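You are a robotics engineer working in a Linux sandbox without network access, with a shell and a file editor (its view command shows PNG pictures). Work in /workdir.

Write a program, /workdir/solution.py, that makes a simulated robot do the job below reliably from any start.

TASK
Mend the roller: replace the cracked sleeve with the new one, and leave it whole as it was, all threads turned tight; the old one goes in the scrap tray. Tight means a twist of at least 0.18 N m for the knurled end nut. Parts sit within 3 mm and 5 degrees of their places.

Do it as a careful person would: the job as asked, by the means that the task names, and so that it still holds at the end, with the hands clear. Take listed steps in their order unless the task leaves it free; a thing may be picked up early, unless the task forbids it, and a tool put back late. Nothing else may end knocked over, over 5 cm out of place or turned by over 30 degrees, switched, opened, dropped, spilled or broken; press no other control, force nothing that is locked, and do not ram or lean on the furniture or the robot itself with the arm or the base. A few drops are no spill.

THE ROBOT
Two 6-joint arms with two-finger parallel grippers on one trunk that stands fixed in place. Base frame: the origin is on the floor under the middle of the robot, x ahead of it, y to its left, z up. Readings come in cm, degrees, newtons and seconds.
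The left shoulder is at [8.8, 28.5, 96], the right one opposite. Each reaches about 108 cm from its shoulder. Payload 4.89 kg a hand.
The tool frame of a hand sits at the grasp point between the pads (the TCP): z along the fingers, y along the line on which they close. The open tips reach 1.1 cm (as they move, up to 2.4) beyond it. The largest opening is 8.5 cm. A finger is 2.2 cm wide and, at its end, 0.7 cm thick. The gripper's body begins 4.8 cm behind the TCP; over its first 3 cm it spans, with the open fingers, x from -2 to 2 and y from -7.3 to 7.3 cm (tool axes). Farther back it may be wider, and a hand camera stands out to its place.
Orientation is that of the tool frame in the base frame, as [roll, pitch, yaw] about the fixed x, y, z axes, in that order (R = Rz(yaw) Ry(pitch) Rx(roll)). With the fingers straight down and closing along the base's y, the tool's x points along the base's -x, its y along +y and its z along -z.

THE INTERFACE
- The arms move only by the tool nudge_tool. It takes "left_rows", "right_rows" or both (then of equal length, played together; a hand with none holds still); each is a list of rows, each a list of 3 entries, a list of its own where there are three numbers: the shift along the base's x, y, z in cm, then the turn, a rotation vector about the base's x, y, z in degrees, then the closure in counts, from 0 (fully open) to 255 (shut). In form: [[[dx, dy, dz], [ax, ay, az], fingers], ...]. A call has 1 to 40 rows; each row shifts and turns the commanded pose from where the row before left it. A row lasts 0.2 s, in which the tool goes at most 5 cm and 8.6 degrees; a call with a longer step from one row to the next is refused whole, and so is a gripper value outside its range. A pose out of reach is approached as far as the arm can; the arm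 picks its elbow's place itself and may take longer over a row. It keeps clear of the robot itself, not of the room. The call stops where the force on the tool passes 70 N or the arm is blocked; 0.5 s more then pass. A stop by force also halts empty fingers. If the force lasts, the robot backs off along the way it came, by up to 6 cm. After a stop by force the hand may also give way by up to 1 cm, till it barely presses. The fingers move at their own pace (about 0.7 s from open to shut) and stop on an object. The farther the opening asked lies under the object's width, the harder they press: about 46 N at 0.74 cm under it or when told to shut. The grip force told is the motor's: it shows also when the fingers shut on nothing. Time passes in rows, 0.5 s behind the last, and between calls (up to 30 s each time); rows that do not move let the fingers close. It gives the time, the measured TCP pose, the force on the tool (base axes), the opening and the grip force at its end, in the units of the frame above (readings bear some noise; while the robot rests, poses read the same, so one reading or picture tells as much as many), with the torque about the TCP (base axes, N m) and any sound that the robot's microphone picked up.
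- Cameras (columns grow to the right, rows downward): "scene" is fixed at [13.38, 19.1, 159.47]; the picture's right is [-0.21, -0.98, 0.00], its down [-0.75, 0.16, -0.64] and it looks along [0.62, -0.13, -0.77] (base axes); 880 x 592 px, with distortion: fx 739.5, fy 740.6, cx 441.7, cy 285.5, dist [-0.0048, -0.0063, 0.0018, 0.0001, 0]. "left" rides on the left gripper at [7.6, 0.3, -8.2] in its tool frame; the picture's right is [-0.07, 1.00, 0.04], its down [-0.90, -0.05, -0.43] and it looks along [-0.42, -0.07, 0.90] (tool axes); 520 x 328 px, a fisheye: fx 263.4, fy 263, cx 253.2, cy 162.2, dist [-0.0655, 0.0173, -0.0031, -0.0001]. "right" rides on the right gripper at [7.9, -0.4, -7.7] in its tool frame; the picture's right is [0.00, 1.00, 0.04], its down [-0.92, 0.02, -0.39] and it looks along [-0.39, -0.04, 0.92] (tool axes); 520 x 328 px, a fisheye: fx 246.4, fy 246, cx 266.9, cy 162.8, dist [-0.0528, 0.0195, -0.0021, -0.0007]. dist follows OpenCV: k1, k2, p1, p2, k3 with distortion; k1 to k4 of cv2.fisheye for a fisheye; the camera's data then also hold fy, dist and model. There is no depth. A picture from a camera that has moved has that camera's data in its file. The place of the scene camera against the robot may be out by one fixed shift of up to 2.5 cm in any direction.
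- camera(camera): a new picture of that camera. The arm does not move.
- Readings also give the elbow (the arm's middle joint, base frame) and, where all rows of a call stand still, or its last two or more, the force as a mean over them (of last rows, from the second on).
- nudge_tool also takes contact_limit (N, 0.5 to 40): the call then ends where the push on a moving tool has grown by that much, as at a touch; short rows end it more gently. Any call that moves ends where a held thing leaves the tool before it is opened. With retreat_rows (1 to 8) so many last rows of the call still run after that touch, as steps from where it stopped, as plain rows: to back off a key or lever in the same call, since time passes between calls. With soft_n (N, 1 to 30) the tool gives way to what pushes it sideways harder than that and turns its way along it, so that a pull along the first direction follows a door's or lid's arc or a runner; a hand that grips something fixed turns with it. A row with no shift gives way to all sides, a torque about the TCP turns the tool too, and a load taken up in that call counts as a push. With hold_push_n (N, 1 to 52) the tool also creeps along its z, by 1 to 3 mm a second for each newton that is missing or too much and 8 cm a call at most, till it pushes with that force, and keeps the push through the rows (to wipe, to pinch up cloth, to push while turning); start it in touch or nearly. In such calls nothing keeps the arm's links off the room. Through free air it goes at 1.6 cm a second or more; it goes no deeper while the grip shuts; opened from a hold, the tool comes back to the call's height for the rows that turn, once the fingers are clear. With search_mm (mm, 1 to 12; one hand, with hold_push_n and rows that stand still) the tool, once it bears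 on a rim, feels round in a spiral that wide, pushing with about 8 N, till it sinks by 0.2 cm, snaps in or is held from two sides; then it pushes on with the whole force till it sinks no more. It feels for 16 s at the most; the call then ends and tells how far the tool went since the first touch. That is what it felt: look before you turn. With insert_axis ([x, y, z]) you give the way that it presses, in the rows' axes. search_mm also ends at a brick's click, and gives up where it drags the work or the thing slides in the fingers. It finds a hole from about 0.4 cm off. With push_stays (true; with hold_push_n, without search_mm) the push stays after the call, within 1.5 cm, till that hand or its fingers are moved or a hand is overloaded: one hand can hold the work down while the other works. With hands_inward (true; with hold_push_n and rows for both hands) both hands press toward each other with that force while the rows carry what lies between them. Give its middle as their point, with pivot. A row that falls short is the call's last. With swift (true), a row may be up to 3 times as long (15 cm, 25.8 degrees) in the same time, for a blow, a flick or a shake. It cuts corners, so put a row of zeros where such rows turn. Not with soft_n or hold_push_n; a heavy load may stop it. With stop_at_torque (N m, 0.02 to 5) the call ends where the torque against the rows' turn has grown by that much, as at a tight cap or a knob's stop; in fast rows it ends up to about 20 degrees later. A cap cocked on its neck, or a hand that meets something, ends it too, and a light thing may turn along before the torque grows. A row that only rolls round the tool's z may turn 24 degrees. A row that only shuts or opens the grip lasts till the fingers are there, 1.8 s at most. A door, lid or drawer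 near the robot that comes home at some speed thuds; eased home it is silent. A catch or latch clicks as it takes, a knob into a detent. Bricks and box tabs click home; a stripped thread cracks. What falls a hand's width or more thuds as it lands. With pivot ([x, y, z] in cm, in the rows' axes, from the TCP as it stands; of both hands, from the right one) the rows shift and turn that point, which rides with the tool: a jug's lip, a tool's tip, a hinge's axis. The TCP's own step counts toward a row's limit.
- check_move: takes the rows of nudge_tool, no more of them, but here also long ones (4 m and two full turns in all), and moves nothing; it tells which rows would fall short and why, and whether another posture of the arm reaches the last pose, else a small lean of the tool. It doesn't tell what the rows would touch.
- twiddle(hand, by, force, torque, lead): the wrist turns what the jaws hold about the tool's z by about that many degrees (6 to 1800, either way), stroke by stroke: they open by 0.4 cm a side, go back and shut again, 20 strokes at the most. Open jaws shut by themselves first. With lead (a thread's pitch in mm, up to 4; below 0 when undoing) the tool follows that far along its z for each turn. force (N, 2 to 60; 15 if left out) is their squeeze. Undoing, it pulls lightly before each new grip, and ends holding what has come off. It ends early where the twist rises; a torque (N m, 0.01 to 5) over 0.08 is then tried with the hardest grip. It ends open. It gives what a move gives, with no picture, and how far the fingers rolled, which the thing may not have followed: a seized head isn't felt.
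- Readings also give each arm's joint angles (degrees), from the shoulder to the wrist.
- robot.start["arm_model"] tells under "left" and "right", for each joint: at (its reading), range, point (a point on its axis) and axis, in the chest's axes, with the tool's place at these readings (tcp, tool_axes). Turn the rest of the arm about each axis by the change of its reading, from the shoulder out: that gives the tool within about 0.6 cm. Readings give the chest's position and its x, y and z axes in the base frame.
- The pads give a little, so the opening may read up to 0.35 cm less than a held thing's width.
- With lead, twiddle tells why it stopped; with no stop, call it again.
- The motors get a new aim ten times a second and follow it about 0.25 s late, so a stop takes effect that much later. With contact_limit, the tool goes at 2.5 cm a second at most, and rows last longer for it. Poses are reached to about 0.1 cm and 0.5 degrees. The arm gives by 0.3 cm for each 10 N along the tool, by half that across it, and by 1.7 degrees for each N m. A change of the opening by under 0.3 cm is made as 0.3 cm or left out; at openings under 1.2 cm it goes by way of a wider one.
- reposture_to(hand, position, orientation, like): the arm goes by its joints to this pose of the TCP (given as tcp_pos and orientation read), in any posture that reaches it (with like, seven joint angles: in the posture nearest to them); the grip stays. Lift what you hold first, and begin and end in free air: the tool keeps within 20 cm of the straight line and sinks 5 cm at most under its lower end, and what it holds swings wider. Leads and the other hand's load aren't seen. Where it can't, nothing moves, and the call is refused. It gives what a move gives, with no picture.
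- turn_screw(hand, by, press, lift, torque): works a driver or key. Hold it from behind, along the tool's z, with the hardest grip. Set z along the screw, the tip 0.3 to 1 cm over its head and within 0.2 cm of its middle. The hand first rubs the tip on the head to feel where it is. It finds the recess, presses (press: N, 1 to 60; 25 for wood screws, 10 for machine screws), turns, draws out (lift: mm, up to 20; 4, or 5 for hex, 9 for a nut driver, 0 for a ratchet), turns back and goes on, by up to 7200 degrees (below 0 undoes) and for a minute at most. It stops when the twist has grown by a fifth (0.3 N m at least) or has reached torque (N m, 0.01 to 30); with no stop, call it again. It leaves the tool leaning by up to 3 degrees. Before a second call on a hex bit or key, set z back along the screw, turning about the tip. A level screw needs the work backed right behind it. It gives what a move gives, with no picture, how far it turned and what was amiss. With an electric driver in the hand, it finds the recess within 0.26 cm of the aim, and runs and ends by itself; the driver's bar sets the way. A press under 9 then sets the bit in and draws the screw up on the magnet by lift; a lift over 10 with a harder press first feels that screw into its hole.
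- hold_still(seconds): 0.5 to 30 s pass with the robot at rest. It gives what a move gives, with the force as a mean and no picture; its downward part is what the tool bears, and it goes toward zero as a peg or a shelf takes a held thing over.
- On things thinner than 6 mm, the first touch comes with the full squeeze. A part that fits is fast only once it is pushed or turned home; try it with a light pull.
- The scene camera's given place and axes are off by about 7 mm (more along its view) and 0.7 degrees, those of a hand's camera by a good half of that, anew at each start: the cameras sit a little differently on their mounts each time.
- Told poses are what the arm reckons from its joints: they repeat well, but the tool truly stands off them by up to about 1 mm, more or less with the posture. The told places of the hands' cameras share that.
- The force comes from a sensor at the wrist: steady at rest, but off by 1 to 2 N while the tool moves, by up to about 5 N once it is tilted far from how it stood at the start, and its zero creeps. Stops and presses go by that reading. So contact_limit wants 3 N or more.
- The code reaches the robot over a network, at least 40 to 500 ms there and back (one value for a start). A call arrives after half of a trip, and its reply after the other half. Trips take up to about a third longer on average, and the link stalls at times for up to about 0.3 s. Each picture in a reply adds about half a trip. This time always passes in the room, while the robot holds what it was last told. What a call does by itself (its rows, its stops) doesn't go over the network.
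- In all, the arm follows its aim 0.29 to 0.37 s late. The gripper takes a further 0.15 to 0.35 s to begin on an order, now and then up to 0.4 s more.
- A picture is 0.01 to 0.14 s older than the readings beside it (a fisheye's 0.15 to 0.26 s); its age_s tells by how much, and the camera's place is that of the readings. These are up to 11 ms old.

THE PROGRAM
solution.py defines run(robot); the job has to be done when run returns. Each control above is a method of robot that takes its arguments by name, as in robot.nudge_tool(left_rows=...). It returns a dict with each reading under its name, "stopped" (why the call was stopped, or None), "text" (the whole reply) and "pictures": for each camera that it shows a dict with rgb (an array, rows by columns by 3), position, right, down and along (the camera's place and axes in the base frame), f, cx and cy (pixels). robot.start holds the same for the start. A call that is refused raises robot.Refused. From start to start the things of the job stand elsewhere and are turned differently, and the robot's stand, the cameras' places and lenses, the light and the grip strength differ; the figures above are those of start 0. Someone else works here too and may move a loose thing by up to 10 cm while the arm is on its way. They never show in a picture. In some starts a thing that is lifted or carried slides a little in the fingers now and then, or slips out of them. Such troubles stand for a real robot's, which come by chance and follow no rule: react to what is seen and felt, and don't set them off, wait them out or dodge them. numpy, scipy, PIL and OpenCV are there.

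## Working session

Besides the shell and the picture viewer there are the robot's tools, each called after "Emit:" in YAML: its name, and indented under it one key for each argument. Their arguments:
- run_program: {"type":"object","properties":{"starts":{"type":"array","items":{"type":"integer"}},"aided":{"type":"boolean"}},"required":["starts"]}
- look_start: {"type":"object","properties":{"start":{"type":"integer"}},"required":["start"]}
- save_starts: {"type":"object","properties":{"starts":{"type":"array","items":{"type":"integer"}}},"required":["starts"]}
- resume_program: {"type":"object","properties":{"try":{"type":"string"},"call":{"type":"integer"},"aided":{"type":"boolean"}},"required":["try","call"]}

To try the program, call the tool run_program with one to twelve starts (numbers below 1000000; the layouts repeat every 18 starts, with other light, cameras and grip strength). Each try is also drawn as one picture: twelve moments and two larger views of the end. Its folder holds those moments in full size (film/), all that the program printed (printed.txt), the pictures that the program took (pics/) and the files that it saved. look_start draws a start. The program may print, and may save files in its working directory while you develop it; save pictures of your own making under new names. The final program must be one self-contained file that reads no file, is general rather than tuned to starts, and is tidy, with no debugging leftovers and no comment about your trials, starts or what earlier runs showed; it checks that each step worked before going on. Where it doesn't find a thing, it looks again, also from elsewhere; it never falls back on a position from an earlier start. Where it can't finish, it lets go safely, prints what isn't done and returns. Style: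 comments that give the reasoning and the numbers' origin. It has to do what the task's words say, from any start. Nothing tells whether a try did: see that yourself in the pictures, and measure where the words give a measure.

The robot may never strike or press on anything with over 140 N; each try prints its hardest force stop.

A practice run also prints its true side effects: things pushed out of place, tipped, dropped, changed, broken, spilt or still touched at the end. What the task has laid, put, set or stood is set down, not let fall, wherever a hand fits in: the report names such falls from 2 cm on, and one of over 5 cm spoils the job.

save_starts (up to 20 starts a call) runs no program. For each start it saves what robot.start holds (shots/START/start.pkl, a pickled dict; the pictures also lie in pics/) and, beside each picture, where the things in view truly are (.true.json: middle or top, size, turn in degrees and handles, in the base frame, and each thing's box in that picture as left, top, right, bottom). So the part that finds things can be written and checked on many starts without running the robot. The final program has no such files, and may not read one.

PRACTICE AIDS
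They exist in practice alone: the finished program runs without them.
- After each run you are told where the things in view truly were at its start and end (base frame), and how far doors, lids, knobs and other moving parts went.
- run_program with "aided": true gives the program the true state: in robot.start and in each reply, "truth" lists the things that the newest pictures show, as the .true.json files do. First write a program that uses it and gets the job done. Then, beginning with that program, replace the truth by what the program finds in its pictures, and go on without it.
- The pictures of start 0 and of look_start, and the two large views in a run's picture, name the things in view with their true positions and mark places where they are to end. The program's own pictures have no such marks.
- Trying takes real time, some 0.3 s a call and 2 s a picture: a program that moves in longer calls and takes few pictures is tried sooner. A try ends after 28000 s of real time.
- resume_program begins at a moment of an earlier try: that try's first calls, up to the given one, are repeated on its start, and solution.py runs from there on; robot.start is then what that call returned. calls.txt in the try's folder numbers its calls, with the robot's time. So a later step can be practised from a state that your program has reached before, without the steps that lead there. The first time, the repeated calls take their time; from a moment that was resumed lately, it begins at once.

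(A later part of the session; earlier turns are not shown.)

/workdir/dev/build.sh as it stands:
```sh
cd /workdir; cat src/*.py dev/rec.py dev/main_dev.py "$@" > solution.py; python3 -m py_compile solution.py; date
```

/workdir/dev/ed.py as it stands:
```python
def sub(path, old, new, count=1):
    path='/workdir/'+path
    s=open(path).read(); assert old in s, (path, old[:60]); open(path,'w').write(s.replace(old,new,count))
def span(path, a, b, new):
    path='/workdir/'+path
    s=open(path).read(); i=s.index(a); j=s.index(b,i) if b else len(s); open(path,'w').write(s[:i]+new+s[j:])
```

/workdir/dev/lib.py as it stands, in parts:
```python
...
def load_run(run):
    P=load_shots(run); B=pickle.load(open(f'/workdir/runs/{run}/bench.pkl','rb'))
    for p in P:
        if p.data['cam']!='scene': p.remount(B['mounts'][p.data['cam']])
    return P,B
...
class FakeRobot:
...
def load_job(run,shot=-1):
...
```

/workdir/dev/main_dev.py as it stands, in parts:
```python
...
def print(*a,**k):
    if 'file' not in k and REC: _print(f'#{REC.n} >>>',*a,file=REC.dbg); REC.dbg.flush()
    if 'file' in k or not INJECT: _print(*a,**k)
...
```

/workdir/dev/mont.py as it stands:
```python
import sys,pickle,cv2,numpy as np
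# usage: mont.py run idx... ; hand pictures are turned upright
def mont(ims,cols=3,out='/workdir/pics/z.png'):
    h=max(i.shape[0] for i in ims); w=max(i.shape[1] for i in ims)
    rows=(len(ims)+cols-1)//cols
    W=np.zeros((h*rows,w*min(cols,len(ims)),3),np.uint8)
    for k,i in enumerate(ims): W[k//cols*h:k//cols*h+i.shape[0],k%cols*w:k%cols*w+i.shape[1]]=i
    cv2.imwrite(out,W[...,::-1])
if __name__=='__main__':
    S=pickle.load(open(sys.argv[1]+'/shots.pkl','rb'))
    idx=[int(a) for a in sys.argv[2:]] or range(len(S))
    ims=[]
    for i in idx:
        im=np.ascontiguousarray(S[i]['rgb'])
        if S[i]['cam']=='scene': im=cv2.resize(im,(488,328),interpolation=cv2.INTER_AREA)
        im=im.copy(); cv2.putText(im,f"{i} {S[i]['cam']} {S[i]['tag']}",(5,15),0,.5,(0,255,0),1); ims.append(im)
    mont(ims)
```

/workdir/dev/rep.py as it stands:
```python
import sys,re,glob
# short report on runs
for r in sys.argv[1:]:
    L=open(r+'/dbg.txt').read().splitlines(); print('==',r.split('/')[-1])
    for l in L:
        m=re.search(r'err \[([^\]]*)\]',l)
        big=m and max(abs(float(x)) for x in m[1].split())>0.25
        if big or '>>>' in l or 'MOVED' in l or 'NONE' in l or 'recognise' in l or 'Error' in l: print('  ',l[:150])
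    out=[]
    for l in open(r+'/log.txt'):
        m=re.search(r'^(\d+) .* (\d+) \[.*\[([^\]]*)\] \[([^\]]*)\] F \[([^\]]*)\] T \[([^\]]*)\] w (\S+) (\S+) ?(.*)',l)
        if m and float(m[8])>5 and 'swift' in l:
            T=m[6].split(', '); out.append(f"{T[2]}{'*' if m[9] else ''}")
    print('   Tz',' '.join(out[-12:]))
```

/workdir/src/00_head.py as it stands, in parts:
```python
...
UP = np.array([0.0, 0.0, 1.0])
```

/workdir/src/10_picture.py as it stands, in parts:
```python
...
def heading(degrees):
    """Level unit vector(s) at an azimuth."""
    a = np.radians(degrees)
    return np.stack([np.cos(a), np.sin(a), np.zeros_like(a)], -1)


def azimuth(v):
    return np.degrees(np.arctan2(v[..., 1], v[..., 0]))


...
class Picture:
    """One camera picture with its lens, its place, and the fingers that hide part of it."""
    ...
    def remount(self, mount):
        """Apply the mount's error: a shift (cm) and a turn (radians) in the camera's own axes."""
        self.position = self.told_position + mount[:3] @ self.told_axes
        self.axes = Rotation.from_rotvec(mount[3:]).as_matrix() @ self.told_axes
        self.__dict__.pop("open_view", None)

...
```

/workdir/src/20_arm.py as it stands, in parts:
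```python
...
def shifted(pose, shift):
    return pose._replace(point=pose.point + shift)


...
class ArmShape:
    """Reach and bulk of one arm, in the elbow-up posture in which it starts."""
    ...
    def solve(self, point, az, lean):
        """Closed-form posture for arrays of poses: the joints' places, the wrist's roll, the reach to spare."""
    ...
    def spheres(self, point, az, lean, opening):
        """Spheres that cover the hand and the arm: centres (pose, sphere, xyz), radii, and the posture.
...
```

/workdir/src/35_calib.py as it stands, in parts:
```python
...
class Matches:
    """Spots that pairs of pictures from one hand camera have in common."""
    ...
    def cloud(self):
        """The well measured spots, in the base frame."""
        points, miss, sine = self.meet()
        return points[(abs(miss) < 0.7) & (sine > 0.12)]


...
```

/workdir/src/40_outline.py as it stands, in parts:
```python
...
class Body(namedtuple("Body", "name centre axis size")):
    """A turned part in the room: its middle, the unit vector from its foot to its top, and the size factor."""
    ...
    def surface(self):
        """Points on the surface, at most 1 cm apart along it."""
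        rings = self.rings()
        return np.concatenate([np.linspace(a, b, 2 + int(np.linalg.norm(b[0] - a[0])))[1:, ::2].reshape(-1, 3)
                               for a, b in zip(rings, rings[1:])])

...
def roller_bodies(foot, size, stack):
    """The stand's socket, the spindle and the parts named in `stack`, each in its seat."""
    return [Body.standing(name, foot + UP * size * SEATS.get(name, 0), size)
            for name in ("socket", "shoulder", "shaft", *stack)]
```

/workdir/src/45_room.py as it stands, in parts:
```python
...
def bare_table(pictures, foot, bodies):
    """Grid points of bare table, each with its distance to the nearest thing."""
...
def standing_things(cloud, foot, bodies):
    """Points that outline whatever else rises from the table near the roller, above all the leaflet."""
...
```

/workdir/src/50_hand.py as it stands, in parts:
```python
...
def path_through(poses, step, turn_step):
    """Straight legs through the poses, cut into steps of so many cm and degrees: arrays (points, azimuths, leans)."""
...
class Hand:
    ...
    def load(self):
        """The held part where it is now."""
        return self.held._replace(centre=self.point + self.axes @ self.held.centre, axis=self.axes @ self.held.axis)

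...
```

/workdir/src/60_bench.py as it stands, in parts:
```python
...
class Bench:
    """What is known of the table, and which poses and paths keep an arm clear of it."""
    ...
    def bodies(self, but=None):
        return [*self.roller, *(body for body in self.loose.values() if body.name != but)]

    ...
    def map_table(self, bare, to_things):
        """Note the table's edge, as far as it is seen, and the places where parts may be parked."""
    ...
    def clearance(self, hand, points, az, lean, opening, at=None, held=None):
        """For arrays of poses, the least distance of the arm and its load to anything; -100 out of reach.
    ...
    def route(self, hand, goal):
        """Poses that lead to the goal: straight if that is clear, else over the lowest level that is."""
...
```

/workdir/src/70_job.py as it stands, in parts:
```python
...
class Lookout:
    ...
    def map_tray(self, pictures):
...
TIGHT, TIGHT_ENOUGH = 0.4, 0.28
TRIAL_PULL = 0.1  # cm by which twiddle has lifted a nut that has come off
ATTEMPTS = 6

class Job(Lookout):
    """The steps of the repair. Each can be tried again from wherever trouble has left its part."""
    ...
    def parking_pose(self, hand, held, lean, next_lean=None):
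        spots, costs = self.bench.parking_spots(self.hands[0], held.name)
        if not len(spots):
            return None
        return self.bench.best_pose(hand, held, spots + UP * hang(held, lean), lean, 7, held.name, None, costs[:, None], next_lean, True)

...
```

```bash
cd /workdir/dev; python3 - <<'E'
from ed import *
sub('src/70_job.py','TRIAL_PULL = 0.1','TRIAL_PULL = 0.48')
sub('src/70_job.py','ATTEMPTS = 6','ATTEMPTS = 9')
E
bash build.sh
```

```text
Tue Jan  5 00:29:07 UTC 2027
```

Emit:
run_program:
  starts: [2,4,5,6,7,10,11,13,14,15,16,17]
  aided: true

```text
start 2: the program ran to its end; ended at 565 s after 256 calls; force stops 0; side effects: none; picture: runs/017_start2/film.png
truly, at the start (base frame, cm): new sleeve middle [44.7, 7.4, 77.3], turned -90.0 degrees; end flange middle [64.8, 3.8, 88.4], turned -5.0 degrees; brass collar middle [64.8, 3.8, 89.5], turned -5.0 degrees; roller handle middle [64.8, 3.8, 92.2], turned -5.0 degrees; knurled end nut middle [64.8, 3.8, 95.2], turned -5.0 degrees; cracked sleeve middle [64.8, 3.8, 83.8], turned -5.0 degrees; scrap top [95.6, -2.7, 73.8], turned 13.0 degrees; leaflet middle [66.9, 38.4, 87.1], turned -11.0 degrees
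truly, at the end (base frame, cm): new sleeve middle [64.8, 3.8, 83.8], turned -106.0 degrees; end flange middle [64.8, 3.8, 88.4], turned -35.0 degrees; brass collar middle [64.7, 3.8, 89.5], turned 24.0 degrees; roller handle middle [64.8, 3.8, 92.2], turned 9.0 degrees; knurled end nut middle [64.8, 3.8, 95.2], turned 47.0 degrees; cracked sleeve middle [96.2, -2.8, 77.8], turned 62.0 degrees; scrap top [95.6, -2.7, 73.8], turned 13.0 degrees
The nut is tightened to 0.56 N m.

start 4: the program ran to its end; ended at 881 s after 355 calls; force stops 0; side effects: none; picture: runs/017_start4/film.png
truly, at the start (base frame, cm): new sleeve middle [57.0, 20.2, 77.1], turned -56.0 degrees; end flange middle [65.9, 9.2, 87.9], turned -41.0 degrees; brass collar middle [65.9, 9.2, 89.0], turned -41.0 degrees; roller handle middle [65.9, 9.2, 91.6], turned -41.0 degrees; knurled end nut middle [65.9, 9.2, 94.6], turned -41.0 degrees; cracked sleeve middle [65.9, 9.2, 83.5], turned -41.0 degrees; scrap top [87.2, -13.9, 73.6], turned -50.0 degrees; leaflet middle [83.1, 28.8, 86.3], turned -52.0 degrees; roller spindle middle [65.9, 9.2, 84.4], turned -41.0 degrees
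truly, at the end (base frame, cm): new sleeve middle [65.9, 9.3, 83.4], turned -116.0 degrees; end flange middle [65.9, 9.2, 87.9], turned 138.0 degrees; brass collar middle [65.9, 9.2, 89.0], turned -4.0 degrees; roller handle middle [65.9, 9.3, 91.6], turned 100.0 degrees; knurled end nut middle [65.9, 9.2, 94.6], turned 33.0 degrees; cracked sleeve middle [87.4, -14.2, 75.9], turned 100.0 degrees; scrap top [87.3, -13.9, 73.6], turned -50.0 degrees
Trouble: the flange left the fingers.
Trouble: the old sleeve left the fingers.
Trouble: the flange left the fingers.
The nut is tightened to 0.49 N m.

start 5: the program ran to its end; ended at 574 s after 266 calls; force stops 0; side effects: none; picture: runs/017_start5/film.png
truly, at the start (base frame, cm): new sleeve middle [46.1, -6.1, 77.8], turned 5.0 degrees; end flange middle [69.6, 4.9, 88.9], turned 2.0 degrees; brass collar middle [69.6, 4.9, 90.0], turned 2.0 degrees; roller handle middle [69.6, 4.9, 92.7], turned 2.0 degrees; knurled end nut middle [69.6, 4.9, 95.8], turned 2.0 degrees; cracked sleeve middle [69.6, 4.9, 84.3], turned 2.0 degrees; scrap top [97.7, 1.2, 74.2], turned -13.0 degrees; leaflet middle [59.1, 44.4, 87.2], turned 9.0 degrees; roller spindle middle [69.6, 4.9, 85.3], turned 2.0 degrees
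truly, at the end (base frame, cm): new sleeve middle [69.6, 5.0, 84.3], turned 15.0 degrees; end flange middle [69.6, 4.9, 88.9], turned -3.0 degrees; brass collar middle [69.6, 4.9, 90.0], turned 11.0 degrees; roller handle middle [69.6, 4.9, 92.7], turned 14.0 degrees; knurled end nut middle [69.6, 4.9, 95.8], turned -143.0 degrees; cracked sleeve middle [98.3, 1.2, 78.2], turned 71.0 degrees; leaflet middle [59.1, 44.4, 87.2], turned 9.0 degrees
The nut is tightened to 0.44 N m.

start 6: the program ran to its end; ended at 599 s after 280 calls; force stops 0; side effects: none; picture: runs/017_start6/film.png
truly, at the start (base frame, cm): new sleeve middle [51.4, 7.8, 76.5], turned 104.0 degrees; end flange middle [59.6, -7.4, 87.6], turned -42.0 degrees; brass collar middle [59.6, -7.4, 88.6], turned -42.0 degrees; roller handle middle [59.6, -7.4, 91.3], turned -42.0 degrees; knurled end nut middle [59.6, -7.4, 94.3], turned -42.0 degrees; cracked sleeve middle [59.6, -7.4, 83.0], turned -42.0 degrees; scrap top [79.4, -26.2, 73.0], turned -42.0 degrees
truly, at the end (base frame, cm): new sleeve middle [59.6, -7.4, 83.0], turned 41.0 degrees; end flange middle [59.7, -7.4, 87.5], turned 121.0 degrees; brass collar middle [59.6, -7.4, 88.6], turned 2.0 degrees; roller handle middle [59.6, -7.4, 91.3], turned -47.0 degrees; knurled end nut middle [59.6, -7.4, 94.3], turned 76.0 degrees; cracked sleeve middle [79.7, -26.2, 76.9], turned -142.0 degrees; scrap top [79.5, -26.2, 73.0], turned -42.0 degrees
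The nut is tightened to 0.46 N m.

start 7: the program ran to its end; ended at 580 s after 268 calls; force stops 0; side effects: none; picture: runs/017_start7/film.png
truly, at the start (base frame, cm): new sleeve middle [58.4, 1.6, 75.9], turned -40.0 degrees; end flange middle [67.5, -6.2, 86.6], turned -93.0 degrees; brass collar middle [67.5, -6.2, 87.6], turned -93.0 degrees; roller handle middle [67.5, -6.2, 90.2], turned -93.0 degrees; knurled end nut middle [67.5, -6.2, 93.1], turned -93.0 degrees; cracked sleeve middle [67.5, -6.2, 82.2], turned -93.0 degrees; scrap top [61.0, -36.7, 72.5], turned -73.0 degrees; scrap tray middle [61.0, -36.7, 73.6], turned -73.0 degrees; purple woodcut piece middle [57.4, -54.3, 73.1], turned 77.0 degrees; grey woodcut piece middle [66.5, -53.1, 73.0], turned 35.0 degrees
truly, at the end (base frame, cm): new sleeve middle [67.5, -6.2, 82.2], turned -130.0 degrees; end flange middle [67.5, -6.2, 86.6], turned -121.0 degrees; brass collar middle [67.5, -6.2, 87.6], turned -80.0 degrees; roller handle middle [67.5, -6.2, 90.2], turned -106.0 degrees; knurled end nut middle [67.5, -6.2, 93.1], turned 64.0 degrees; cracked sleeve middle [60.6, -37.1, 76.3], turned -161.0 degrees; scrap top [61.0, -36.7, 72.5], turned -73.0 degrees
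Trouble: the collar left the fingers.
The nut is tightened to 0.43 N m.

start 10: the program ran to its end; ended at 99 s after 61 calls; force stops 0; side effects: none; picture: runs/017_start10/film.png
truly, at the start (base frame, cm): new sleeve middle [63.4, 19.1, 76.1], turned 82.0 degrees; end flange middle [75.9, 13.2, 86.9], turned -48.0 degrees; brass collar middle [75.9, 13.2, 87.9], turned -48.0 degrees; roller handle middle [75.9, 13.2, 90.5], turned -48.0 degrees; knurled end nut middle [75.9, 13.2, 93.5], turned -48.0 degrees; cracked sleeve middle [75.9, 13.2, 82.4], turned -48.0 degrees; scrap top [94.0, -11.9, 72.7], turned -47.0 degrees
truly, at the end (base frame, cm): new sleeve middle [63.4, 19.1, 76.1], turned 82.0 degrees; end flange middle [75.8, 13.2, 86.9], turned -48.0 degrees; brass collar middle [75.8, 13.2, 87.9], turned -48.0 degrees; roller handle middle [75.8, 13.2, 90.5], turned -48.0 degrees; knurled end nut middle [75.8, 13.2, 93.5], turned -48.0 degrees; cracked sleeve middle [75.8, 13.2, 82.4], turned -48.0 degrees; scrap top [94.0, -11.9, 72.7], turned -47.0 degrees; roller spindle middle [75.8, 13.2, 83.4], turned -48.0 degrees; leaflet middle [105.0, 26.4, 85.5], turned -34.0 degrees; scrap tray middle [94.0, -11.9, 73.7], turned -47.0 degrees
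Trouble: the right hand has no room to take the nut on the spindle.
Trouble: the right hand has no room to take the nut on the spindle.
Trouble: the right hand has no room to take the nut on the spindle.
Trouble: the right hand has no room to take the nut on the spindle.
Trouble: the right hand has no room to take the nut on the spindle.
Trouble: the right hand has no room to take the nut on the spindle.
Trouble: the right hand has no room to take the nut on the spindle.
Trouble: the right hand has no room to take the nut on the spindle.
Trouble: the right hand has no room to take the nut on the spindle.
FAILED Trouble('9 attempts with the nut failed')

start 11: the program ran to its end; ended at 624 s after 307 calls; force stops 0; side effects: none; picture: runs/017_start11/film.png
truly, at the start (base frame, cm): new sleeve middle [69.2, 21.2, 77.7], turned -163.0 degrees; end flange middle [71.6, 2.5, 89.1], turned -50.0 degrees; brass collar middle [71.6, 2.5, 90.2], turned -50.0 degrees; roller handle middle [71.6, 2.5, 92.9], turned -50.0 degrees; knurled end nut middle [71.6, 2.5, 96.0], turned -50.0 degrees; cracked sleeve middle [71.6, 2.5, 84.4], turned -50.0 degrees; scrap top [86.7, -21.8, 74.1], turned -59.0 degrees
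truly, at the end (base frame, cm): new sleeve middle [71.6, 2.5, 84.4], turned 120.0 degrees; end flange middle [71.6, 2.5, 89.1], turned -6.0 degrees; brass collar middle [71.6, 2.5, 90.2], turned 109.0 degrees; roller handle middle [71.6, 2.5, 92.9], turned -8.0 degrees; knurled end nut middle [71.6, 2.5, 96.0], turned 12.0 degrees; cracked sleeve middle [87.2, -22.1, 78.1], turned -141.0 degrees; scrap top [86.7, -21.9, 74.1], turned -59.0 degrees
Trouble: the collar is not where it was.
The nut is tightened to 0.46 N m.

start 13: the program ran to its end; ended at 750 s after 316 calls; force stops 0; side effects: none; picture: runs/017_start13/film.png
truly, at the start (base frame, cm): new sleeve middle [50.1, 20.8, 77.8], turned 110.0 degrees; end flange middle [60.2, 2.3, 89.2], turned -39.0 degrees; brass collar middle [60.2, 2.3, 90.3], turned -39.0 degrees; roller handle middle [60.2, 2.3, 93.1], turned -39.0 degrees; knurled end nut middle [60.2, 2.3, 96.2], turned -39.0 degrees; cracked sleeve middle [60.2, 2.3, 84.5], turned -39.0 degrees; scrap top [82.8, -20.2, 74.2], turned -35.0 degrees; roller spindle middle [60.2, 2.3, 85.5], turned -39.0 degrees
truly, at the end (base frame, cm): new sleeve middle [60.2, 2.3, 84.5], turned 45.0 degrees; end flange middle [60.2, 2.4, 89.2], turned -16.0 degrees; brass collar middle [60.2, 2.4, 90.3], turned 130.0 degrees; roller handle middle [60.2, 2.3, 93.1], turned -180.0 degrees; knurled end nut middle [60.2, 2.3, 96.2], turned 67.0 degrees; cracked sleeve middle [83.0, -20.4, 78.2], turned -148.0 degrees; scrap top [82.8, -20.2, 74.2], turned -35.0 degrees
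Trouble: the right hand did not get to [49.7  7.5 79.5]: stopped in row 16 (right hand): the arm was blocked (forearm on something outside); the commanded pose is now the measured one.
Trouble: the handle left the fingers.
The nut is tightened to 0.51 N m.

start 14: the program ran to its end; ended at 727 s after 344 calls; force stops 0; side effects: none; picture: runs/017_start14/film.png
truly, at the start (base frame, cm): new sleeve middle [63.0, 6.3, 76.4], turned -61.0 degrees; end flange middle [58.9, -9.3, 87.0], turned -45.0 degrees; brass collar middle [58.9, -9.3, 88.1], turned -45.0 degrees; roller handle middle [58.9, -9.3, 90.6], turned -45.0 degrees; knurled end nut middle [58.9, -9.3, 93.5], turned -45.0 degrees; cracked sleeve middle [58.9, -9.3, 82.7], turned -45.0 degrees; scrap top [76.5, -29.7, 73.1], turned -44.0 degrees; roller spindle middle [58.9, -9.3, 83.6], turned -45.0 degrees; leaflet middle [78.8, 22.8, 85.3], turned -47.0 degrees; scrap tray middle [76.5, -29.7, 74.2], turned -44.0 degrees
truly, at the end (base frame, cm): new sleeve middle [58.9, -9.3, 82.6], turned -135.0 degrees; end flange middle [58.8, -9.3, 87.0], turned -1.0 degrees; brass collar middle [58.9, -9.3, 88.1], turned -62.0 degrees; roller handle middle [58.9, -9.3, 90.6], turned -75.0 degrees; knurled end nut middle [58.9, -9.3, 93.5], turned -71.0 degrees; cracked sleeve middle [76.7, -30.0, 76.9], turned -149.0 degrees; scrap top [76.5, -29.7, 73.1], turned -44.0 degrees
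Trouble: the nut left the fingers.
Trouble: the nut left the fingers.
The nut is tightened to 0.45 N m.

start 15: the program ran to its end; ended at 605 s after 257 calls; force stops 0; side effects: none; picture: runs/017_start15/film.png
truly, at the start (base frame, cm): new sleeve middle [58.3, 20.7, 76.1], turned 32.0 degrees; end flange middle [63.0, -3.4, 87.7], turned -90.0 degrees; brass collar middle [63.0, -3.4, 88.9], turned -90.0 degrees; roller handle middle [63.0, -3.4, 91.6], turned -90.0 degrees; knurled end nut middle [63.0, -3.4, 94.8], turned -90.0 degrees; cracked sleeve middle [63.0, -3.4, 82.9], turned -90.0 degrees; scrap top [58.4, -34.2, 72.4], turned -93.0 degrees; roller spindle middle [63.0, -3.4, 83.9], turned -90.0 degrees; scrap tray middle [58.4, -34.2, 73.5], turned -93.0 degrees
truly, at the end (base frame, cm): new sleeve middle [63.1, -3.4, 82.9], turned -80.0 degrees; end flange middle [63.0, -3.4, 87.7], turned -120.0 degrees; brass collar middle [63.0, -3.4, 88.9], turned -91.0 degrees; roller handle middle [63.0, -3.4, 91.6], turned -122.0 degrees; knurled end nut middle [63.0, -3.4, 94.8], turned -72.0 degrees; cracked sleeve middle [58.1, -34.6, 76.5], turned -176.0 degrees; scrap top [58.4, -34.2, 72.4], turned -93.0 degrees
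The nut is tightened to 0.47 N m.

start 16: the program ran to its end; ended at 646 s after 297 calls; force stops 0; side effects: none; picture: runs/017_start16/film.png
truly, at the start (base frame, cm): new sleeve middle [84.0, 10.8, 76.7], turned 40.0 degrees; end flange middle [72.5, 0.2, 88.0], turned -92.0 degrees; brass collar middle [72.5, 0.2, 89.1], turned -92.0 degrees; roller handle middle [72.5, 0.2, 91.8], turned -92.0 degrees; knurled end nut middle [72.5, 0.2, 94.9], turned -92.0 degrees; cracked sleeve middle [72.5, 0.2, 83.3], turned -92.0 degrees; scrap top [66.0, -29.5, 73.1], turned -79.0 degrees; roller spindle middle [72.5, 0.2, 84.3], turned -92.0 degrees
truly, at the end (base frame, cm): new sleeve middle [72.6, 0.2, 83.3], turned -36.0 degrees; end flange middle [72.5, 0.2, 88.0], turned -50.0 degrees; brass collar middle [72.5, 0.2, 89.1], turned 153.0 degrees; roller handle middle [72.5, 0.2, 91.8], turned -67.0 degrees; knurled end nut middle [72.5, 0.2, 94.9], turned 71.0 degrees; cracked sleeve middle [66.0, -29.8, 77.1], turned 162.0 degrees; scrap top [66.0, -29.5, 73.1], turned -79.0 degrees
Trouble: the collar left the fingers.
The nut is tightened to 0.48 N m.

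start 17: the program ran to its end; ended at 618 s after 268 calls; force stops 0; side effects: none; picture: runs/017_start17/film.png
truly, at the start (base frame, cm): new sleeve middle [55.6, 18.1, 76.4], turned 4.0 degrees; end flange middle [63.8, 7.8, 87.7], turned -39.0 degrees; brass collar middle [63.8, 7.8, 88.8], turned -39.0 degrees; roller handle middle [63.8, 7.8, 91.5], turned -39.0 degrees; knurled end nut middle [63.8, 7.8, 94.6], turned -39.0 degrees; cracked sleeve middle [63.8, 7.8, 83.0], turned -39.0 degrees; scrap top [81.8, -14.0, 72.8], turned -40.0 degrees; leaflet middle [76.8, 39.2, 84.7], turned -49.0 degrees
truly, at the end (base frame, cm): new sleeve middle [63.8, 7.8, 83.0], turned -55.0 degrees; end flange middle [63.8, 7.8, 87.7], turned 124.0 degrees; brass collar middle [63.8, 7.8, 88.8], turned -14.0 degrees; roller handle middle [63.8, 7.8, 91.5], turned 106.0 degrees; knurled end nut middle [63.8, 7.8, 94.6], turned -42.0 degrees; cracked sleeve middle [82.0, -14.5, 76.8], turned -134.0 degrees; scrap top [81.8, -14.0, 72.8], turned -40.0 degrees
The nut is tightened to 0.50 N m.
```

```bash
cd /workdir/dev; python3 rep.py ../runs/017* | cut -c1-170; grep -n -B3 -A3 "blocked" ../runs/017_start13/log.txt | cut -c1-250
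```

```text
== 017_start10
   #35 >>> Trouble: the right hand has no room to take the nut on the spindle.
   #38 >>> Trouble: the right hand has no room to take the nut on the spindle.
   #41 >>> Trouble: the right hand has no room to take the nut on the spindle.
   #44 >>> Trouble: the right hand has no room to take the nut on the spindle.
   #47 >>> Trouble: the right hand has no room to take the nut on the spindle.
   #50 >>> Trouble: the right hand has no room to take the nut on the spindle.
   #53 >>> Trouble: the right hand has no room to take the nut on the spindle.
   #56 >>> Trouble: the right hand has no room to take the nut on the spindle.
   #59 >>> Trouble: the right hand has no room to take the nut on the spindle.
   Tz 
== 017_start11
   #197 t410 s53 on_spindle flange err [ 0.09 -0.05 -0.27] tilt 0/0 0.81 0.90 -0.19
   #199 t414 s54 find_again collar NONE true [68.0, -7.7, 74.1] 0 0.02
   #199 >>> Trouble: the collar is not where it was.
   #217 t447 s62 recognise collar err [-0.01  0.   -0.02] tilt 0/0 [67.98 -7.43 74.03] [0. 0. 1.]
   #302 >>> The nut is tightened to 0.46 N m.
   Tz 0.03 0.03 0.0 0.01 0.02 0.02 -0.07* 0.06 0.28 0.36 0.4 0.48
== 017_start13
   #106 >>> Trouble: the right hand did not get to [49.7  7.5 79.5]: stopped in row 16 (right hand): the arm was blocked (forearm on something outside); 
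   #204 >>> Trouble: the handle left the fingers.
   #222 t540 s63 recognise handle err [0.02 0.02 0.06] tilt 90/90 [62.02 13.44 76.04] [0.93 0.36 0.  ]
   #311 >>> The nut is tightened to 0.51 N m.
   Tz 0.0 0.02 0.01 -0.02 -0.01 0.0 -0.01 -0.33* 0.0 0.29 0.38 0.5
== 017_start14
   #209 >>> Trouble: the nut left the fingers.
   #227 t492 s62 recognise nut err [0.07 0.1  0.1 ] tilt 90/90 [69.06  8.71 73.38] [-0.74 -0.67 -0.  ]
   #244 t537 s67 recognise nut err [-0.05 -0.04 -0.08] tilt 0/0 [55.77  0.95 73.38] [0. 0. 1.]
   #251 >>> Trouble: the nut left the fingers.
   #254 t556 s69 on_spindle nut NONE true [63.2, -1.5, 73.5] 0 0.13 0.01 -0.17
   #256 t558 s70 on_spindle nut NONE true [63.2, -1.5, 73.5] 0 0.14 0.01 -0.16
   #277 t594 s78 recognise nut err [ 0.03 -0.01 -0.11] tilt 0/0 [63.06 -1.49 73.38] [0. 0. 1.]
   #339 >>> The nut is tightened to 0.45 N m.
   Tz 0.05 0.06 0.06 0.05 0.06 0.03* 0.16 0.21 0.29 0.33 0.4 0.48
== 017_start15
   #252 >>> The nut is tightened to 0.47 N m.
   Tz 0.02 0.0 0.01 0.01 0.01 0.01 0.01 -0.03* 0.22 0.3 0.34 0.46
== 017_start16
   #175 >>> Trouble: the collar left the fingers.
   #193 t440 s54 recognise collar err [-0.03 -0.04  0.1 ] tilt 0/0 [73.18 -9.37 73.22] [0. 0. 1.]
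   #292 >>> The nut is tightened to 0.48 N m.
   Tz 0.02 0.01 0.02 0.02 0.01 0.02 0.02 -0.32* 0.02 0.28 0.39 0.48
== 017_start17
   #98 t236 s24 find_again collar err [ 0.26  0.09 -0.08] tilt 0/0 0.85
   #111 t267 s28 find_again flange err [ 0.29 -0.01 -0.08] tilt 0/0 0.87
   #153 t370 s42 find_again flange err [ 0.31 -0.01 -0.08] tilt 0/0 0.77
   #176 t420 s47 held collar err [ 0.34 -0.05 -0.12] tilt 0/0 
   #181 t432 s48 held collar err [ 0.34 -0.08 -0.14] tilt 0/0 
   #263 >>> The nut is tightened to 0.50 N m.
   Tz -0.01 0.02 -0.01 0.02 0.03 0.02 -0.22* 0.02 0.26 0.37 0.4 0.5
== 017_start2
   #251 >>> The nut is tightened to 0.56 N m.
   Tz 0.0 0.01 0.01 0.0 0.01 0.02 0.0 0.0 -0.44* 0.03 0.4 0.56
== 017_start4
   #106 >>> Trouble: the flange left the fingers.
   #124 t331 s34 recognise flange err [0.03 0.01 0.02] tilt 0/0 [81.82  1.51 73.89] [0. 0. 1.]
   #132 >>> Trouble: the old sleeve left the fingers.
   #148 t394 s44 recognise old sleeve err [-0.03  0.02  0.09] tilt 90/90 [58.42 28.81 77.11] [-0.55  0.83  0.  ]
   #194 >>> Trouble: the flange left the fingers.
   #210 t548 s65 recognise flange err [0.03 0.05 0.02] tilt 0/0 [70.42 16.51 73.89] [0. 0. 1.]
   #350 >>> The nut is tightened to 0.49 N m.
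   Tz 0.03 0.03 0.02 0.02 0.0 -0.01 0.03 0.03 -0.27* 0.04 0.37 0.5
== 017_start5
   #261 >>> The nut is tightened to 0.44 N m.
   Tz 0.03 0.02 0.01 -0.01 0.02 0.02 0.0 -0.01 -0.31* 0.03 0.38 0.44
== 017_start6
   #275 >>> The nut is tightened to 0.46 N m.
   Tz 0.02 0.02 0.02 0.02 0.02 0.02 0.02 -0.28* 0.02 0.29 0.38 0.46
== 017_start7
   #68 t173 s15 held nut err [ 0.12  0.04 -0.09] tilt 0/0 MOVED [-0.    0.01 -0.3 ]
   #93 >>> Trouble: the collar left the fingers.
   #109 t255 s30 recognise collar err [0.08 0.04 0.01] tilt 0/0 [77.69 -5.89 72.54] [0. 0. 1.]
   #263 >>> The nut is tightened to 0.43 N m.
   Tz 0.02 0.01 0.02 0.02 0.02 0.02 0.02 -0.24* 0.02 0.29 0.36 0.44
103-103 261.3 nudge r 1 [0 0 0]  [60.0, 2.66, 91.83] [-179.9, 25.0, 133.5] F [0.3, -0.7, 0.4] T [0.06, 0.11, 0.03] w 2.21 37.3 
104-104 266.6 nudge r 22 [ 0.    0.   10.61] {'contact_limit': 12} [60.01, 2.62, 102.35] [-179.8, 25.0, 133.5] F [0.3, -0.5, -0.5] T [0.03, 0.05, 0.02] w 2.21 37.9 
105-105 266.6 camera right shot 26
106:106 272.0 nudge r 25 [-10.23   4.88 -22.98]  [64.93, 10.86, 81.54] [178.5, 25.2, 133.5] F [0.0, -0.3, -0.4] T [0.02, 0.01, 0.03] w 2.21 37.5 stopped in row 16 (right hand): the arm was blocked (forearm on something outside); the commanded pose is
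107-107 273.6 nudge r 3 [0.   0.   4.22]  [64.87, 10.79, 85.55] [-179.8, 25.1, 134.2] F [-0.3, -0.6, -0.2] T [0.07, 0.0, 0.06] w 2.21 37.8 
108-108 278.3 nudge r 18 [-15.21  -3.35  -6.29]  [49.62, 7.46, 79.2] [-179.7, 24.7, -143.3] F [0.8, -0.4, -0.8] T [0.06, 0.07, 0.04] w 2.21 37.4 
109-109 278.3 camera right shot 27
```

```bash
cd /workdir/dev; ls ../runs/017_start13/film ../runs/017_start13/pics | head -30; grep -n "^106\|^105\|^107" ../runs/017_start13/calls.txt | cut -c1-400; cat > t19.py <<'E'
from lib import *
job,h,P=load_job('017_start13',26); b=job.bench
print(h.pose)
p=np.array([[64.93, 10.86, 81.54]]); c,r,j=h.shape.spheres(p,np.array([h.pose.az]),np.array([25.]),2.2)
print({k:v for k,v in j.items() if k!='axes'}); print(b.foot,b.tip_z)
print(b.clearance(h,p,np.array([h.pose.az]),np.array([25.]),2.2))
g=cKDTree(np.concatenate([x.surface() for x in b.roller])).query(c[0])[0]-r; print(g)
mont([P[0].rgb,cv2.imread('/workdir/runs/017_start13/film/04.png')[...,::-1] if 0 else P[26].rgb],2)
E
python3 t19.py
```

```text
../runs/017_start13/film:
00_0s.png
01_24s.png
02_66s.png
03_89s.png
04_112s.png
05_145s.png
06_226s.png
07_292s.png
08_376s.png
09_468s.png
10_647s.png
11_750s.png

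../runs/017_start13/pics:
000_left.json
000_left.png
000_right.json
000_right.png
000_scene.json
000_scene.png
003_scene.json
003_scene.png
005_right.json
005_right.png
008_right.json
008_right.png
011_right.json
011_right.png
013_right.json
105:105 267.2 s camera
106:106 272.0 s nudge_tool
107:107 273.6 s nudge_tool
Pose(point=array([ 60.01,   2.62, 102.35]), az=np.float64(-46.5845239343323), lean=np.float64(25.00024352155423))
{'across': array([[-0.64,  0.77,  0.  ]]), 'shoulder': array([[  5.56, -41.47,  95.99]]), 'elbow': array([[ 31.65, -19.89, 121.66]]), 'wrist1': array([[ 58.28,   2.13, 103.17]]), 'wrist2': array([[ 50.19,  11.92, 103.17]]), 'wrist3': array([[ 57.9 ,  18.29, 103.48]]), 'link': array([[0.77, 0.64, 0.03]]), 'plane': array([39.59]), 'roll': array([-85.78]), 'spare': array([11.9])}
[60.22  2.34 73.76] 96.67392030183517
[2.19]
[ 4.6   7.32  4.48  7.68  3.48  8.07  3.56  9.17  5.88 12.65 11.65  5.61  6.23  8.24  9.41 10.87 12.73 14.51 12.87 11.58 10.8  10.66 11.12 10.7   8.06  5.65  3.66  2.48
  2.45  2.19  5.16  8.63 12.3  16.07 19.88 23.72 27.58 31.45 35.33 39.22 40.43 42.54 45.3  48.61 52.36 55.83 59.69 63.86]
```

View /workdir/runs/017_start13/film.png

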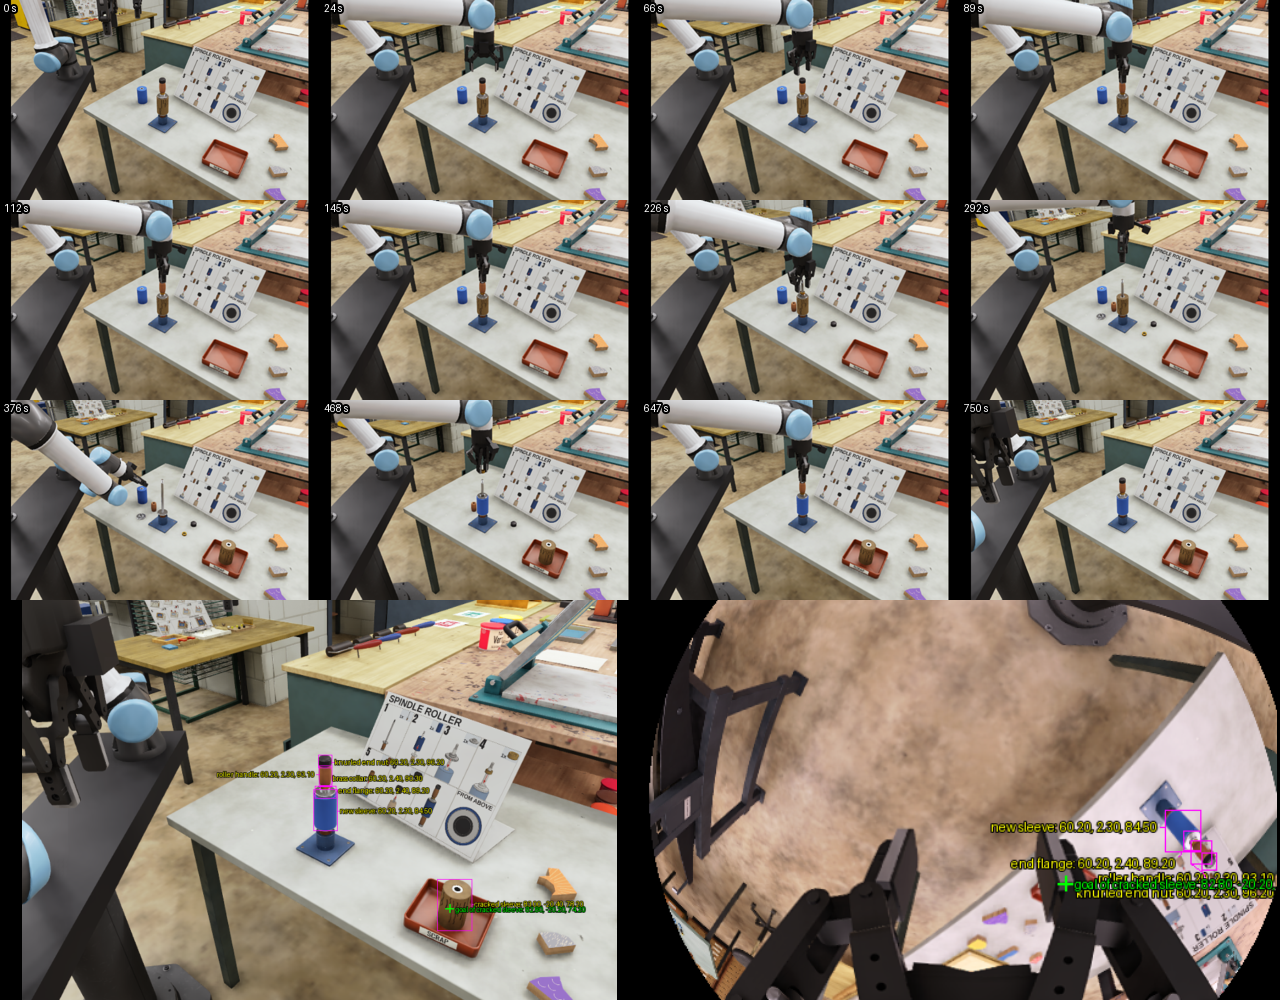

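```bash
cd /workdir/dev; cat > t19.py <<'E'
from lib import *
job,h,P=load_job('017_start13',26); b=job.bench
b.loose.pop('flange',None); print(b.loose.keys(),b.stack)
g=job.parking_pose(h,h.held,25.); g=shifted(g,UP*(2+h.held.length/3)); print(g)
r=b.route(h,g); p,az,l=path_through([h.pose,*r],2.5,8)
c=b.clearance(h,p,az,l,2.2,None,h.held); j=h.shape.solve(p,az,l)
for k in range(len(p)): print(k,p[k],az[k].round(),c[k].round(1),j['wrist1'][k],j['elbow'][k])
E
python3 t19.py; python3 - <<'E'
import pickle
s=pickle.load(open('/workdir/runs/017_start13/start.pkl','rb')); print(s['arm_model']['right']); print(s['right_elbow'],s['right_joint angles'],s['right_tcp_pos'])
E
```

```text
dict_keys(['nut', 'handle', 'collar', 'new sleeve']) ['old sleeve']
Pose(point=array([49.72,  7.51, 79.47]), az=np.float64(36.86254521044827), lean=25.0)
0 [ 60.01   2.62 102.35] -47.0 0.1 [ 52.62  -6.1  123.76] [ 22.18 -28.98 133.07]
1 [ 60.39   4.83 102.35] -47.0 0.7 [ 53.35  -3.9  123.86] [ 23.22 -27.59 132.07]
2 [ 60.77   7.05 102.35] -47.0 2.4 [ 54.06  -1.68 123.96] [ 24.24 -26.14 130.95]
3 [ 61.15   9.26 102.35] -47.0 4.0 [ 54.76   0.54 124.05] [ 25.26 -24.65 129.67]
4 [ 61.53  11.48 102.35] -47.0 4.0 [ 55.44   2.77 124.14] [ 26.27 -23.1  128.21]
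5 [ 61.53  11.48 100.08] -47.0 4.0 [ 55.44   2.77 121.87] [ 26.47 -22.92 127.98]
6 [61.53 11.48 97.81] -47.0 4.0 [ 55.44   2.77 119.6 ] [ 26.74 -22.68 127.66]
7 [61.53 11.48 95.54] -47.0 4.0 [ 55.44   2.77 117.33] [ 27.07 -22.39 127.26]
8 [61.53 11.48 93.27] -47.0 4.0 [ 55.44   2.77 115.06] [ 27.45 -22.05 126.78]
9 [61.53 11.48 91.01] -47.0 4.0 [ 55.44   2.77 112.79] [ 27.89 -21.67 126.22]
10 [61.53 11.48 88.74] -47.0 4.0 [ 55.44   2.77 110.52] [ 28.36 -21.25 125.58]
11 [61.53 11.48 86.47] -47.0 3.9 [ 55.44   2.77 108.26] [ 28.87 -20.79 124.85]
12 [60.45 11.12 86.47] -39.0 3.5 [ 53.53   1.44 107.66] [ 27.8  -21.58 126.22]
13 [59.38 10.76 86.47] -31.0 3.1 [ 51.75   0.01 107.08] [ 26.82 -22.37 127.41]
14 [58.31 10.4  86.47] -24.0 2.9 [ 50.12  -1.49 106.52] [ 25.94 -23.18 128.46]
15 [57.23 10.04 86.47] -16.0 2.9 [ 48.62  -3.05 106.  ] [ 25.15 -23.99 129.38]
16 [56.16  9.68 86.47] -9.0 2.9 [ 47.26  -4.65 105.54] [ 24.43 -24.81 130.21]
17 [55.09  9.31 86.47] -1.0 3.0 [ 46.05  -6.28 105.13] [ 23.79 -25.63 130.94]
18 [54.01  8.95 86.47] 7.0 3.3 [ 44.97  -7.92 104.79] [ 23.2  -26.45 131.61]
19 [52.94  8.59 86.47] 14.0 3.7 [ 44.03  -9.56 104.53] [ 22.67 -27.28 132.21]
20 [51.87  8.23 86.47] 22.0 4.0 [ 43.2  -11.17 104.33] [ 22.17 -28.1  132.75]
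21 [50.79  7.87 86.47] 29.0 4.0 [ 42.5  -12.73 104.22] [ 21.71 -28.9  133.25]
22 [49.72  7.51 86.47] 37.0 4.0 [ 41.9  -14.22 104.18] [ 21.27 -29.69 133.7 ]
23 [49.72  7.51 84.13] 37.0 4.0 [ 41.9  -14.22 101.84] [ 22.63 -28.67 132.76]
24 [49.72  7.51 81.8 ] 37.0 4.0 [ 41.9  -14.22  99.51] [ 24.01 -27.64 131.7 ]
25 [49.72  7.51 79.47] 37.0 4.0 [ 41.9  -14.22  97.18] [ 25.41 -26.59 130.52]
{'at': [20.41, -1.64, 0.0, 80.83, 79.22, 89.96, 20.45], 'range': [[-170.0, 170.0], [-95.0, 112.0], [0.0, 0.0], [2.0, 164.0], [-66.0, 273.0], [-170.0, 170.0], [-175.0, 175.0]], 'point': [[6.0, -42.0, 0.0], [1.19, -29.07, 0.0], [1.19, -29.07, 0.0], [4.62, -41.77, 42.48], [40.7, -28.34, 49.84], [36.27, -16.44, 49.84], [45.65, -12.94, 39.84]], 'axis': [[0.0, 0.0, 1.0], [-0.3488, 0.9372, 0.0], [0.0, 0.0, 0.0], [-0.3488, 0.9372, 0.0], [0.3488, -0.9372, 0.0], [-0.9372, -0.3488, -0.0005], [0.0002, 0.0009, -1.0]], 'slides': [False, False, False, False, False, False, False], 'tcp': [45.65, -12.93, 25.64], 'tool_axes': [[-1.0, 0.0006, -0.0002], [0.0006, 1.0, 0.0009], [0.0002, 0.0009, -1.0]]}
[4.61, -41.8, 138.5] [20.4, -1.6, 0.0, 80.8, 79.2, 90.0, 20.4] [45.62, -12.96, 121.65]
```

```bash
cd /workdir/dev; cat > t19.py <<'E'
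from lib import *
import re
res=[]
for f in sorted(glob.glob('../runs/*/bench.pkl')):
    d=f[:-9]; B=pickle.load(open(f,'rb'))
    try: st=pickle.load(open(d+'start.pkl','rb'))
    except: continue
    sh={s[0]:ArmShape(st,s) for s in('left','right')}
    tree=cKDTree(np.concatenate([b.surface() for b in roller_bodies(B['foot'],B['size'],[])]))
    for line in open(d+'log.txt'):
        m=re.search(r'nudge (\w) .*?(\[[-\d., ]+,[-\d., ]+\]) (\[[-\d., ]+\]) F',line)
        if not m: continue
        p=np.array(eval(m[2])); R=Rotation.from_euler('xyz',eval(m[3]),degrees=True).as_matrix()
        az=azimuth(R[:,1])-90; lean=np.degrees(np.arctan2(R[:,2]@heading(az),-R[2,2]))
        c,r,j=sh[m[1]].spheres(p[None],np.array([az]),np.array([lean]),3.)
        g=tree.query(c[0])[0]-r
        res.append((g[18:23].min(),g[23:29].min(),g[29:40].min(),(c[0,18:40,2]-r[18:40]-B['foot'][2]).min(),d[8:],line.split()[0]))
for k in range(4):
    print([(round(float(x[k]),1),x[4],x[5]) for x in sorted(res,key=lambda x:x[k])[:24:2]])
E
python3 t19.py; grep -v "^[0-9]* [0-9.]* s \(camera\|nudge_tool\)$" ../runs/017_start13/calls.txt | head; cat ../runs/017_start13/printed.txt
```

```text
[(1.6, '017_start14/', '232'), (1.6, '017_start14/', '231'), (1.7, '017_start14/', '230'), (1.8, '017_start14/', '228'), (2.3, '017_start2/', '155'), (2.4, '017_start14/', '173'), (2.4, '006_start12/', '103'), (2.5, '017_start2/', '154'), (2.5, '017_start17/', '109'), (2.5, '017_start6/', '207'), (2.5, '017_start14/', '96'), (2.6, '017_start6/', '70')]
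[(1.2, '011_start8/', '241'), (1.3, '011_start8/', '216'), (1.3, '011_start8/', '221'), (1.3, '011_start8/', '243'), (1.4, '011_start8/', '247'), (1.4, '011_start8/', '215'), (1.4, '011_start8/', '191'), (1.4, '011_start8/', '141'), (1.4, '011_start8/', '196'), (1.5, '011_start8/', '197'), (1.5, '011_start8/', '147'), (1.5, '011_start8/', '140')]
[(2.1, '017_start13/', '106'), (2.3, '013_start8/', '127'), (2.6, '013_start3/', '189'), (2.9, '017_start16/', '198'), (3.1, '016_start1/', '177'), (3.1, '016_start1/', '95'), (3.3, '007_start9/', '73'), (3.3, '007_start9/', '212'), (3.4, '017_start16/', '95'), (3.4, '011_start8/', '241'), (3.4, '011_start8/', '242'), (3.5, '011_start8/', '217')]
[(4.5, '017_start14/', '231'), (7.4, '017_start14/', '230'), (8.2, '016_start12/', '273'), (8.5, '017_start14/', '233'), (8.7, '016_start9/', '240'), (8.7, '017_start14/', '237'), (8.7, '017_start13/', '231'), (10.6, '011_start12/', '142'), (10.6, '016_start1/', '139'), (10.7, '017_start14/', '139'), (10.7, '014_start8/', '138'), (10.7, '006_start12/', '140')]
63 165.6 s twiddle
Trouble: the right hand did not get to [49.7  7.5 79.5]: stopped in row 16 (right hand): the arm was blocked (forearm on something outside); the commanded pose is now the measured one.
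Trouble: the handle left the fingers.
The nut is tightened to 0.51 N m.
```

```bash
cd /workdir/dev; cat > cache.py <<'E'
from lib import *
RUNS={i:(glob.glob(f'/workdir/runs/01[467]_start{i}') and sorted(glob.glob(f'/workdir/runs/01[467]_start{i}'))[-1].split('/')[-1]) for i in range(18)}
def survey(i):
    f=f'/workdir/dev/cache/{i}.pkl'
    import os
    if not os.path.exists(f):
        P,B=load_run(RUNS.get(i,i)); k=[n for n,p in enumerate(P) if any(x[0]=='calibrated' for x in p.data.get('notes',[]))][0]
        pics=P[k-10:k+1]; m=Matches(pics); T={}
        for p in P[::-1]: T.update(p.data['truth'])
        pickle.dump(dict(shots=[p.data for p in pics],scene=P[0].data,B=B,cloud=m.cloud(),T=T,start={k:v for k,v in pickle.load(open(f'/workdir/runs/{RUNS.get(i,i)}/start.pkl','rb')).items() if k!='pictures'}),open(f,'wb'))
    d=pickle.load(open(f,'rb')); d['pics']=[Picture(s,(s['tcp'],s['Rt'],s['width'])) for s in d['shots']]
    for p in d['pics']: p.remount(d['B']['mounts'][p.data['cam']])
    return d
def job_of(i):
    d=survey(i); B=d['B']; job=Job(FakeRobot(d['start'])); job.bench=b=Bench(B['foot'],B['size']); job.hands.sort(key=lambda h:h.side!=B['main']); pics=d['pics']
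    b.loose['new sleeve']=Body('new sleeve',np.array(d['T']['new sleeve']['centre']),UP,b.size)
    b.map_table(*bare_table(pics,b.foot,b.bodies()))
    try: b.fixed=standing_things(pics,d['cloud'],b.foot,b.bodies())
    except TypeError: b.fixed=standing_things(d['cloud'],b.foot,b.bodies())
    job.map_tray(pics); job.pics=pics; job.d=d
    return job
if __name__=='__main__':
  for i in range(18):
    d=survey(i); l=d['T'].get('leaflet'); print(i,RUNS[i],d['B']['main'],d['B']['foot'],len(d['cloud']),l and (l['centre'],l['size'],l['yaw']))
E
mkdir -p cache; time python3 cache.py
```

```text
0 016_start0 left [67.32  9.38 72.6 ] 1368 ([74.9, 36.5, 86.7], [44.5, 20.4, 28.1], -39.0)
1 016_start1 right [71.95  5.03 73.02] 818 ([70.4, 44.8, 86.3], [42.2, 19.3, 26.6], 10.0)
2 017_start2 right [64.82  3.75 73.36] 993 ([66.9, 38.4, 87.1], [43.4, 19.9, 27.4], -11.0)
3 014_start3 left [75.46  3.39 73.75] 921 ([110.6, 15.7, 86.5], [40.5, 18.6, 25.6], -28.0)
4 017_start4 right [65.92  9.31 73.26] 2313 ([83.1, 28.8, 86.3], [41.4, 19.0, 26.2], -52.0)
5 017_start5 right [69.64  4.94 73.8 ] 728 ([59.1, 44.4, 87.2], [42.6, 19.5, 26.9], 9.0)
6 017_start6 right [59.65 -7.37 72.72] 626 ([82.5, 24.2, 84.9], [39.0, 17.9, 24.6], -42.0)
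7 017_start7 right [67.49 -6.19 72.11] 1442 ([99.2, -2.0, 84.6], [39.6, 18.1, 25.0], -110.0)
8 014_start8 left [79.44 13.99 72.64] 1951 ([100.7, 33.7, 85.3], [40.4, 18.5, 25.5], -59.0)
9 016_start9 right [64.69  3.98 72.97] 1006 ([94.8, 21.4, 85.3], [39.0, 17.9, 24.6], -17.0)
10 017_start10 right [75.91 13.24 72.2 ] 1213 ([105.0, 26.4, 85.5], [41.6, 19.1, 26.3], -34.0)
11 017_start11 right [71.58  2.47 73.57] 1235 ([103.1, 11.7, 87.4], [43.3, 19.9, 27.4], -46.0)
12 016_start12 right [ 57.64 -11.75  72.29] 1555 ([94.2, -2.7, 85.9], [43.3, 19.9, 27.4], -84.0)
13 017_start13 right [60.22  2.34 73.76] 1775 ([86.5, 16.4, 86.4], [39.8, 18.3, 25.2], -51.0)
14 017_start14 right [58.86 -9.29 72.58] 891 ([78.8, 22.8, 85.3], [39.8, 18.3, 25.2], -47.0)
15 017_start15 right [63.04 -3.39 72.03] 1194 ([98.8, 0.9, 85.5], [42.7, 19.6, 27.0], -76.0)
16 017_start16 left [72.58  0.23 72.77] 2083 ([104.2, 0.0, 85.6], [40.7, 18.7, 25.7], -94.0)
17 017_start17 right [63.86  7.77 72.26] 1411 ([76.8, 39.2, 84.7], [38.9, 17.9, 24.6], -49.0)
real	0m9.594s
user	0m15.028s
sys	0m1.043s
```

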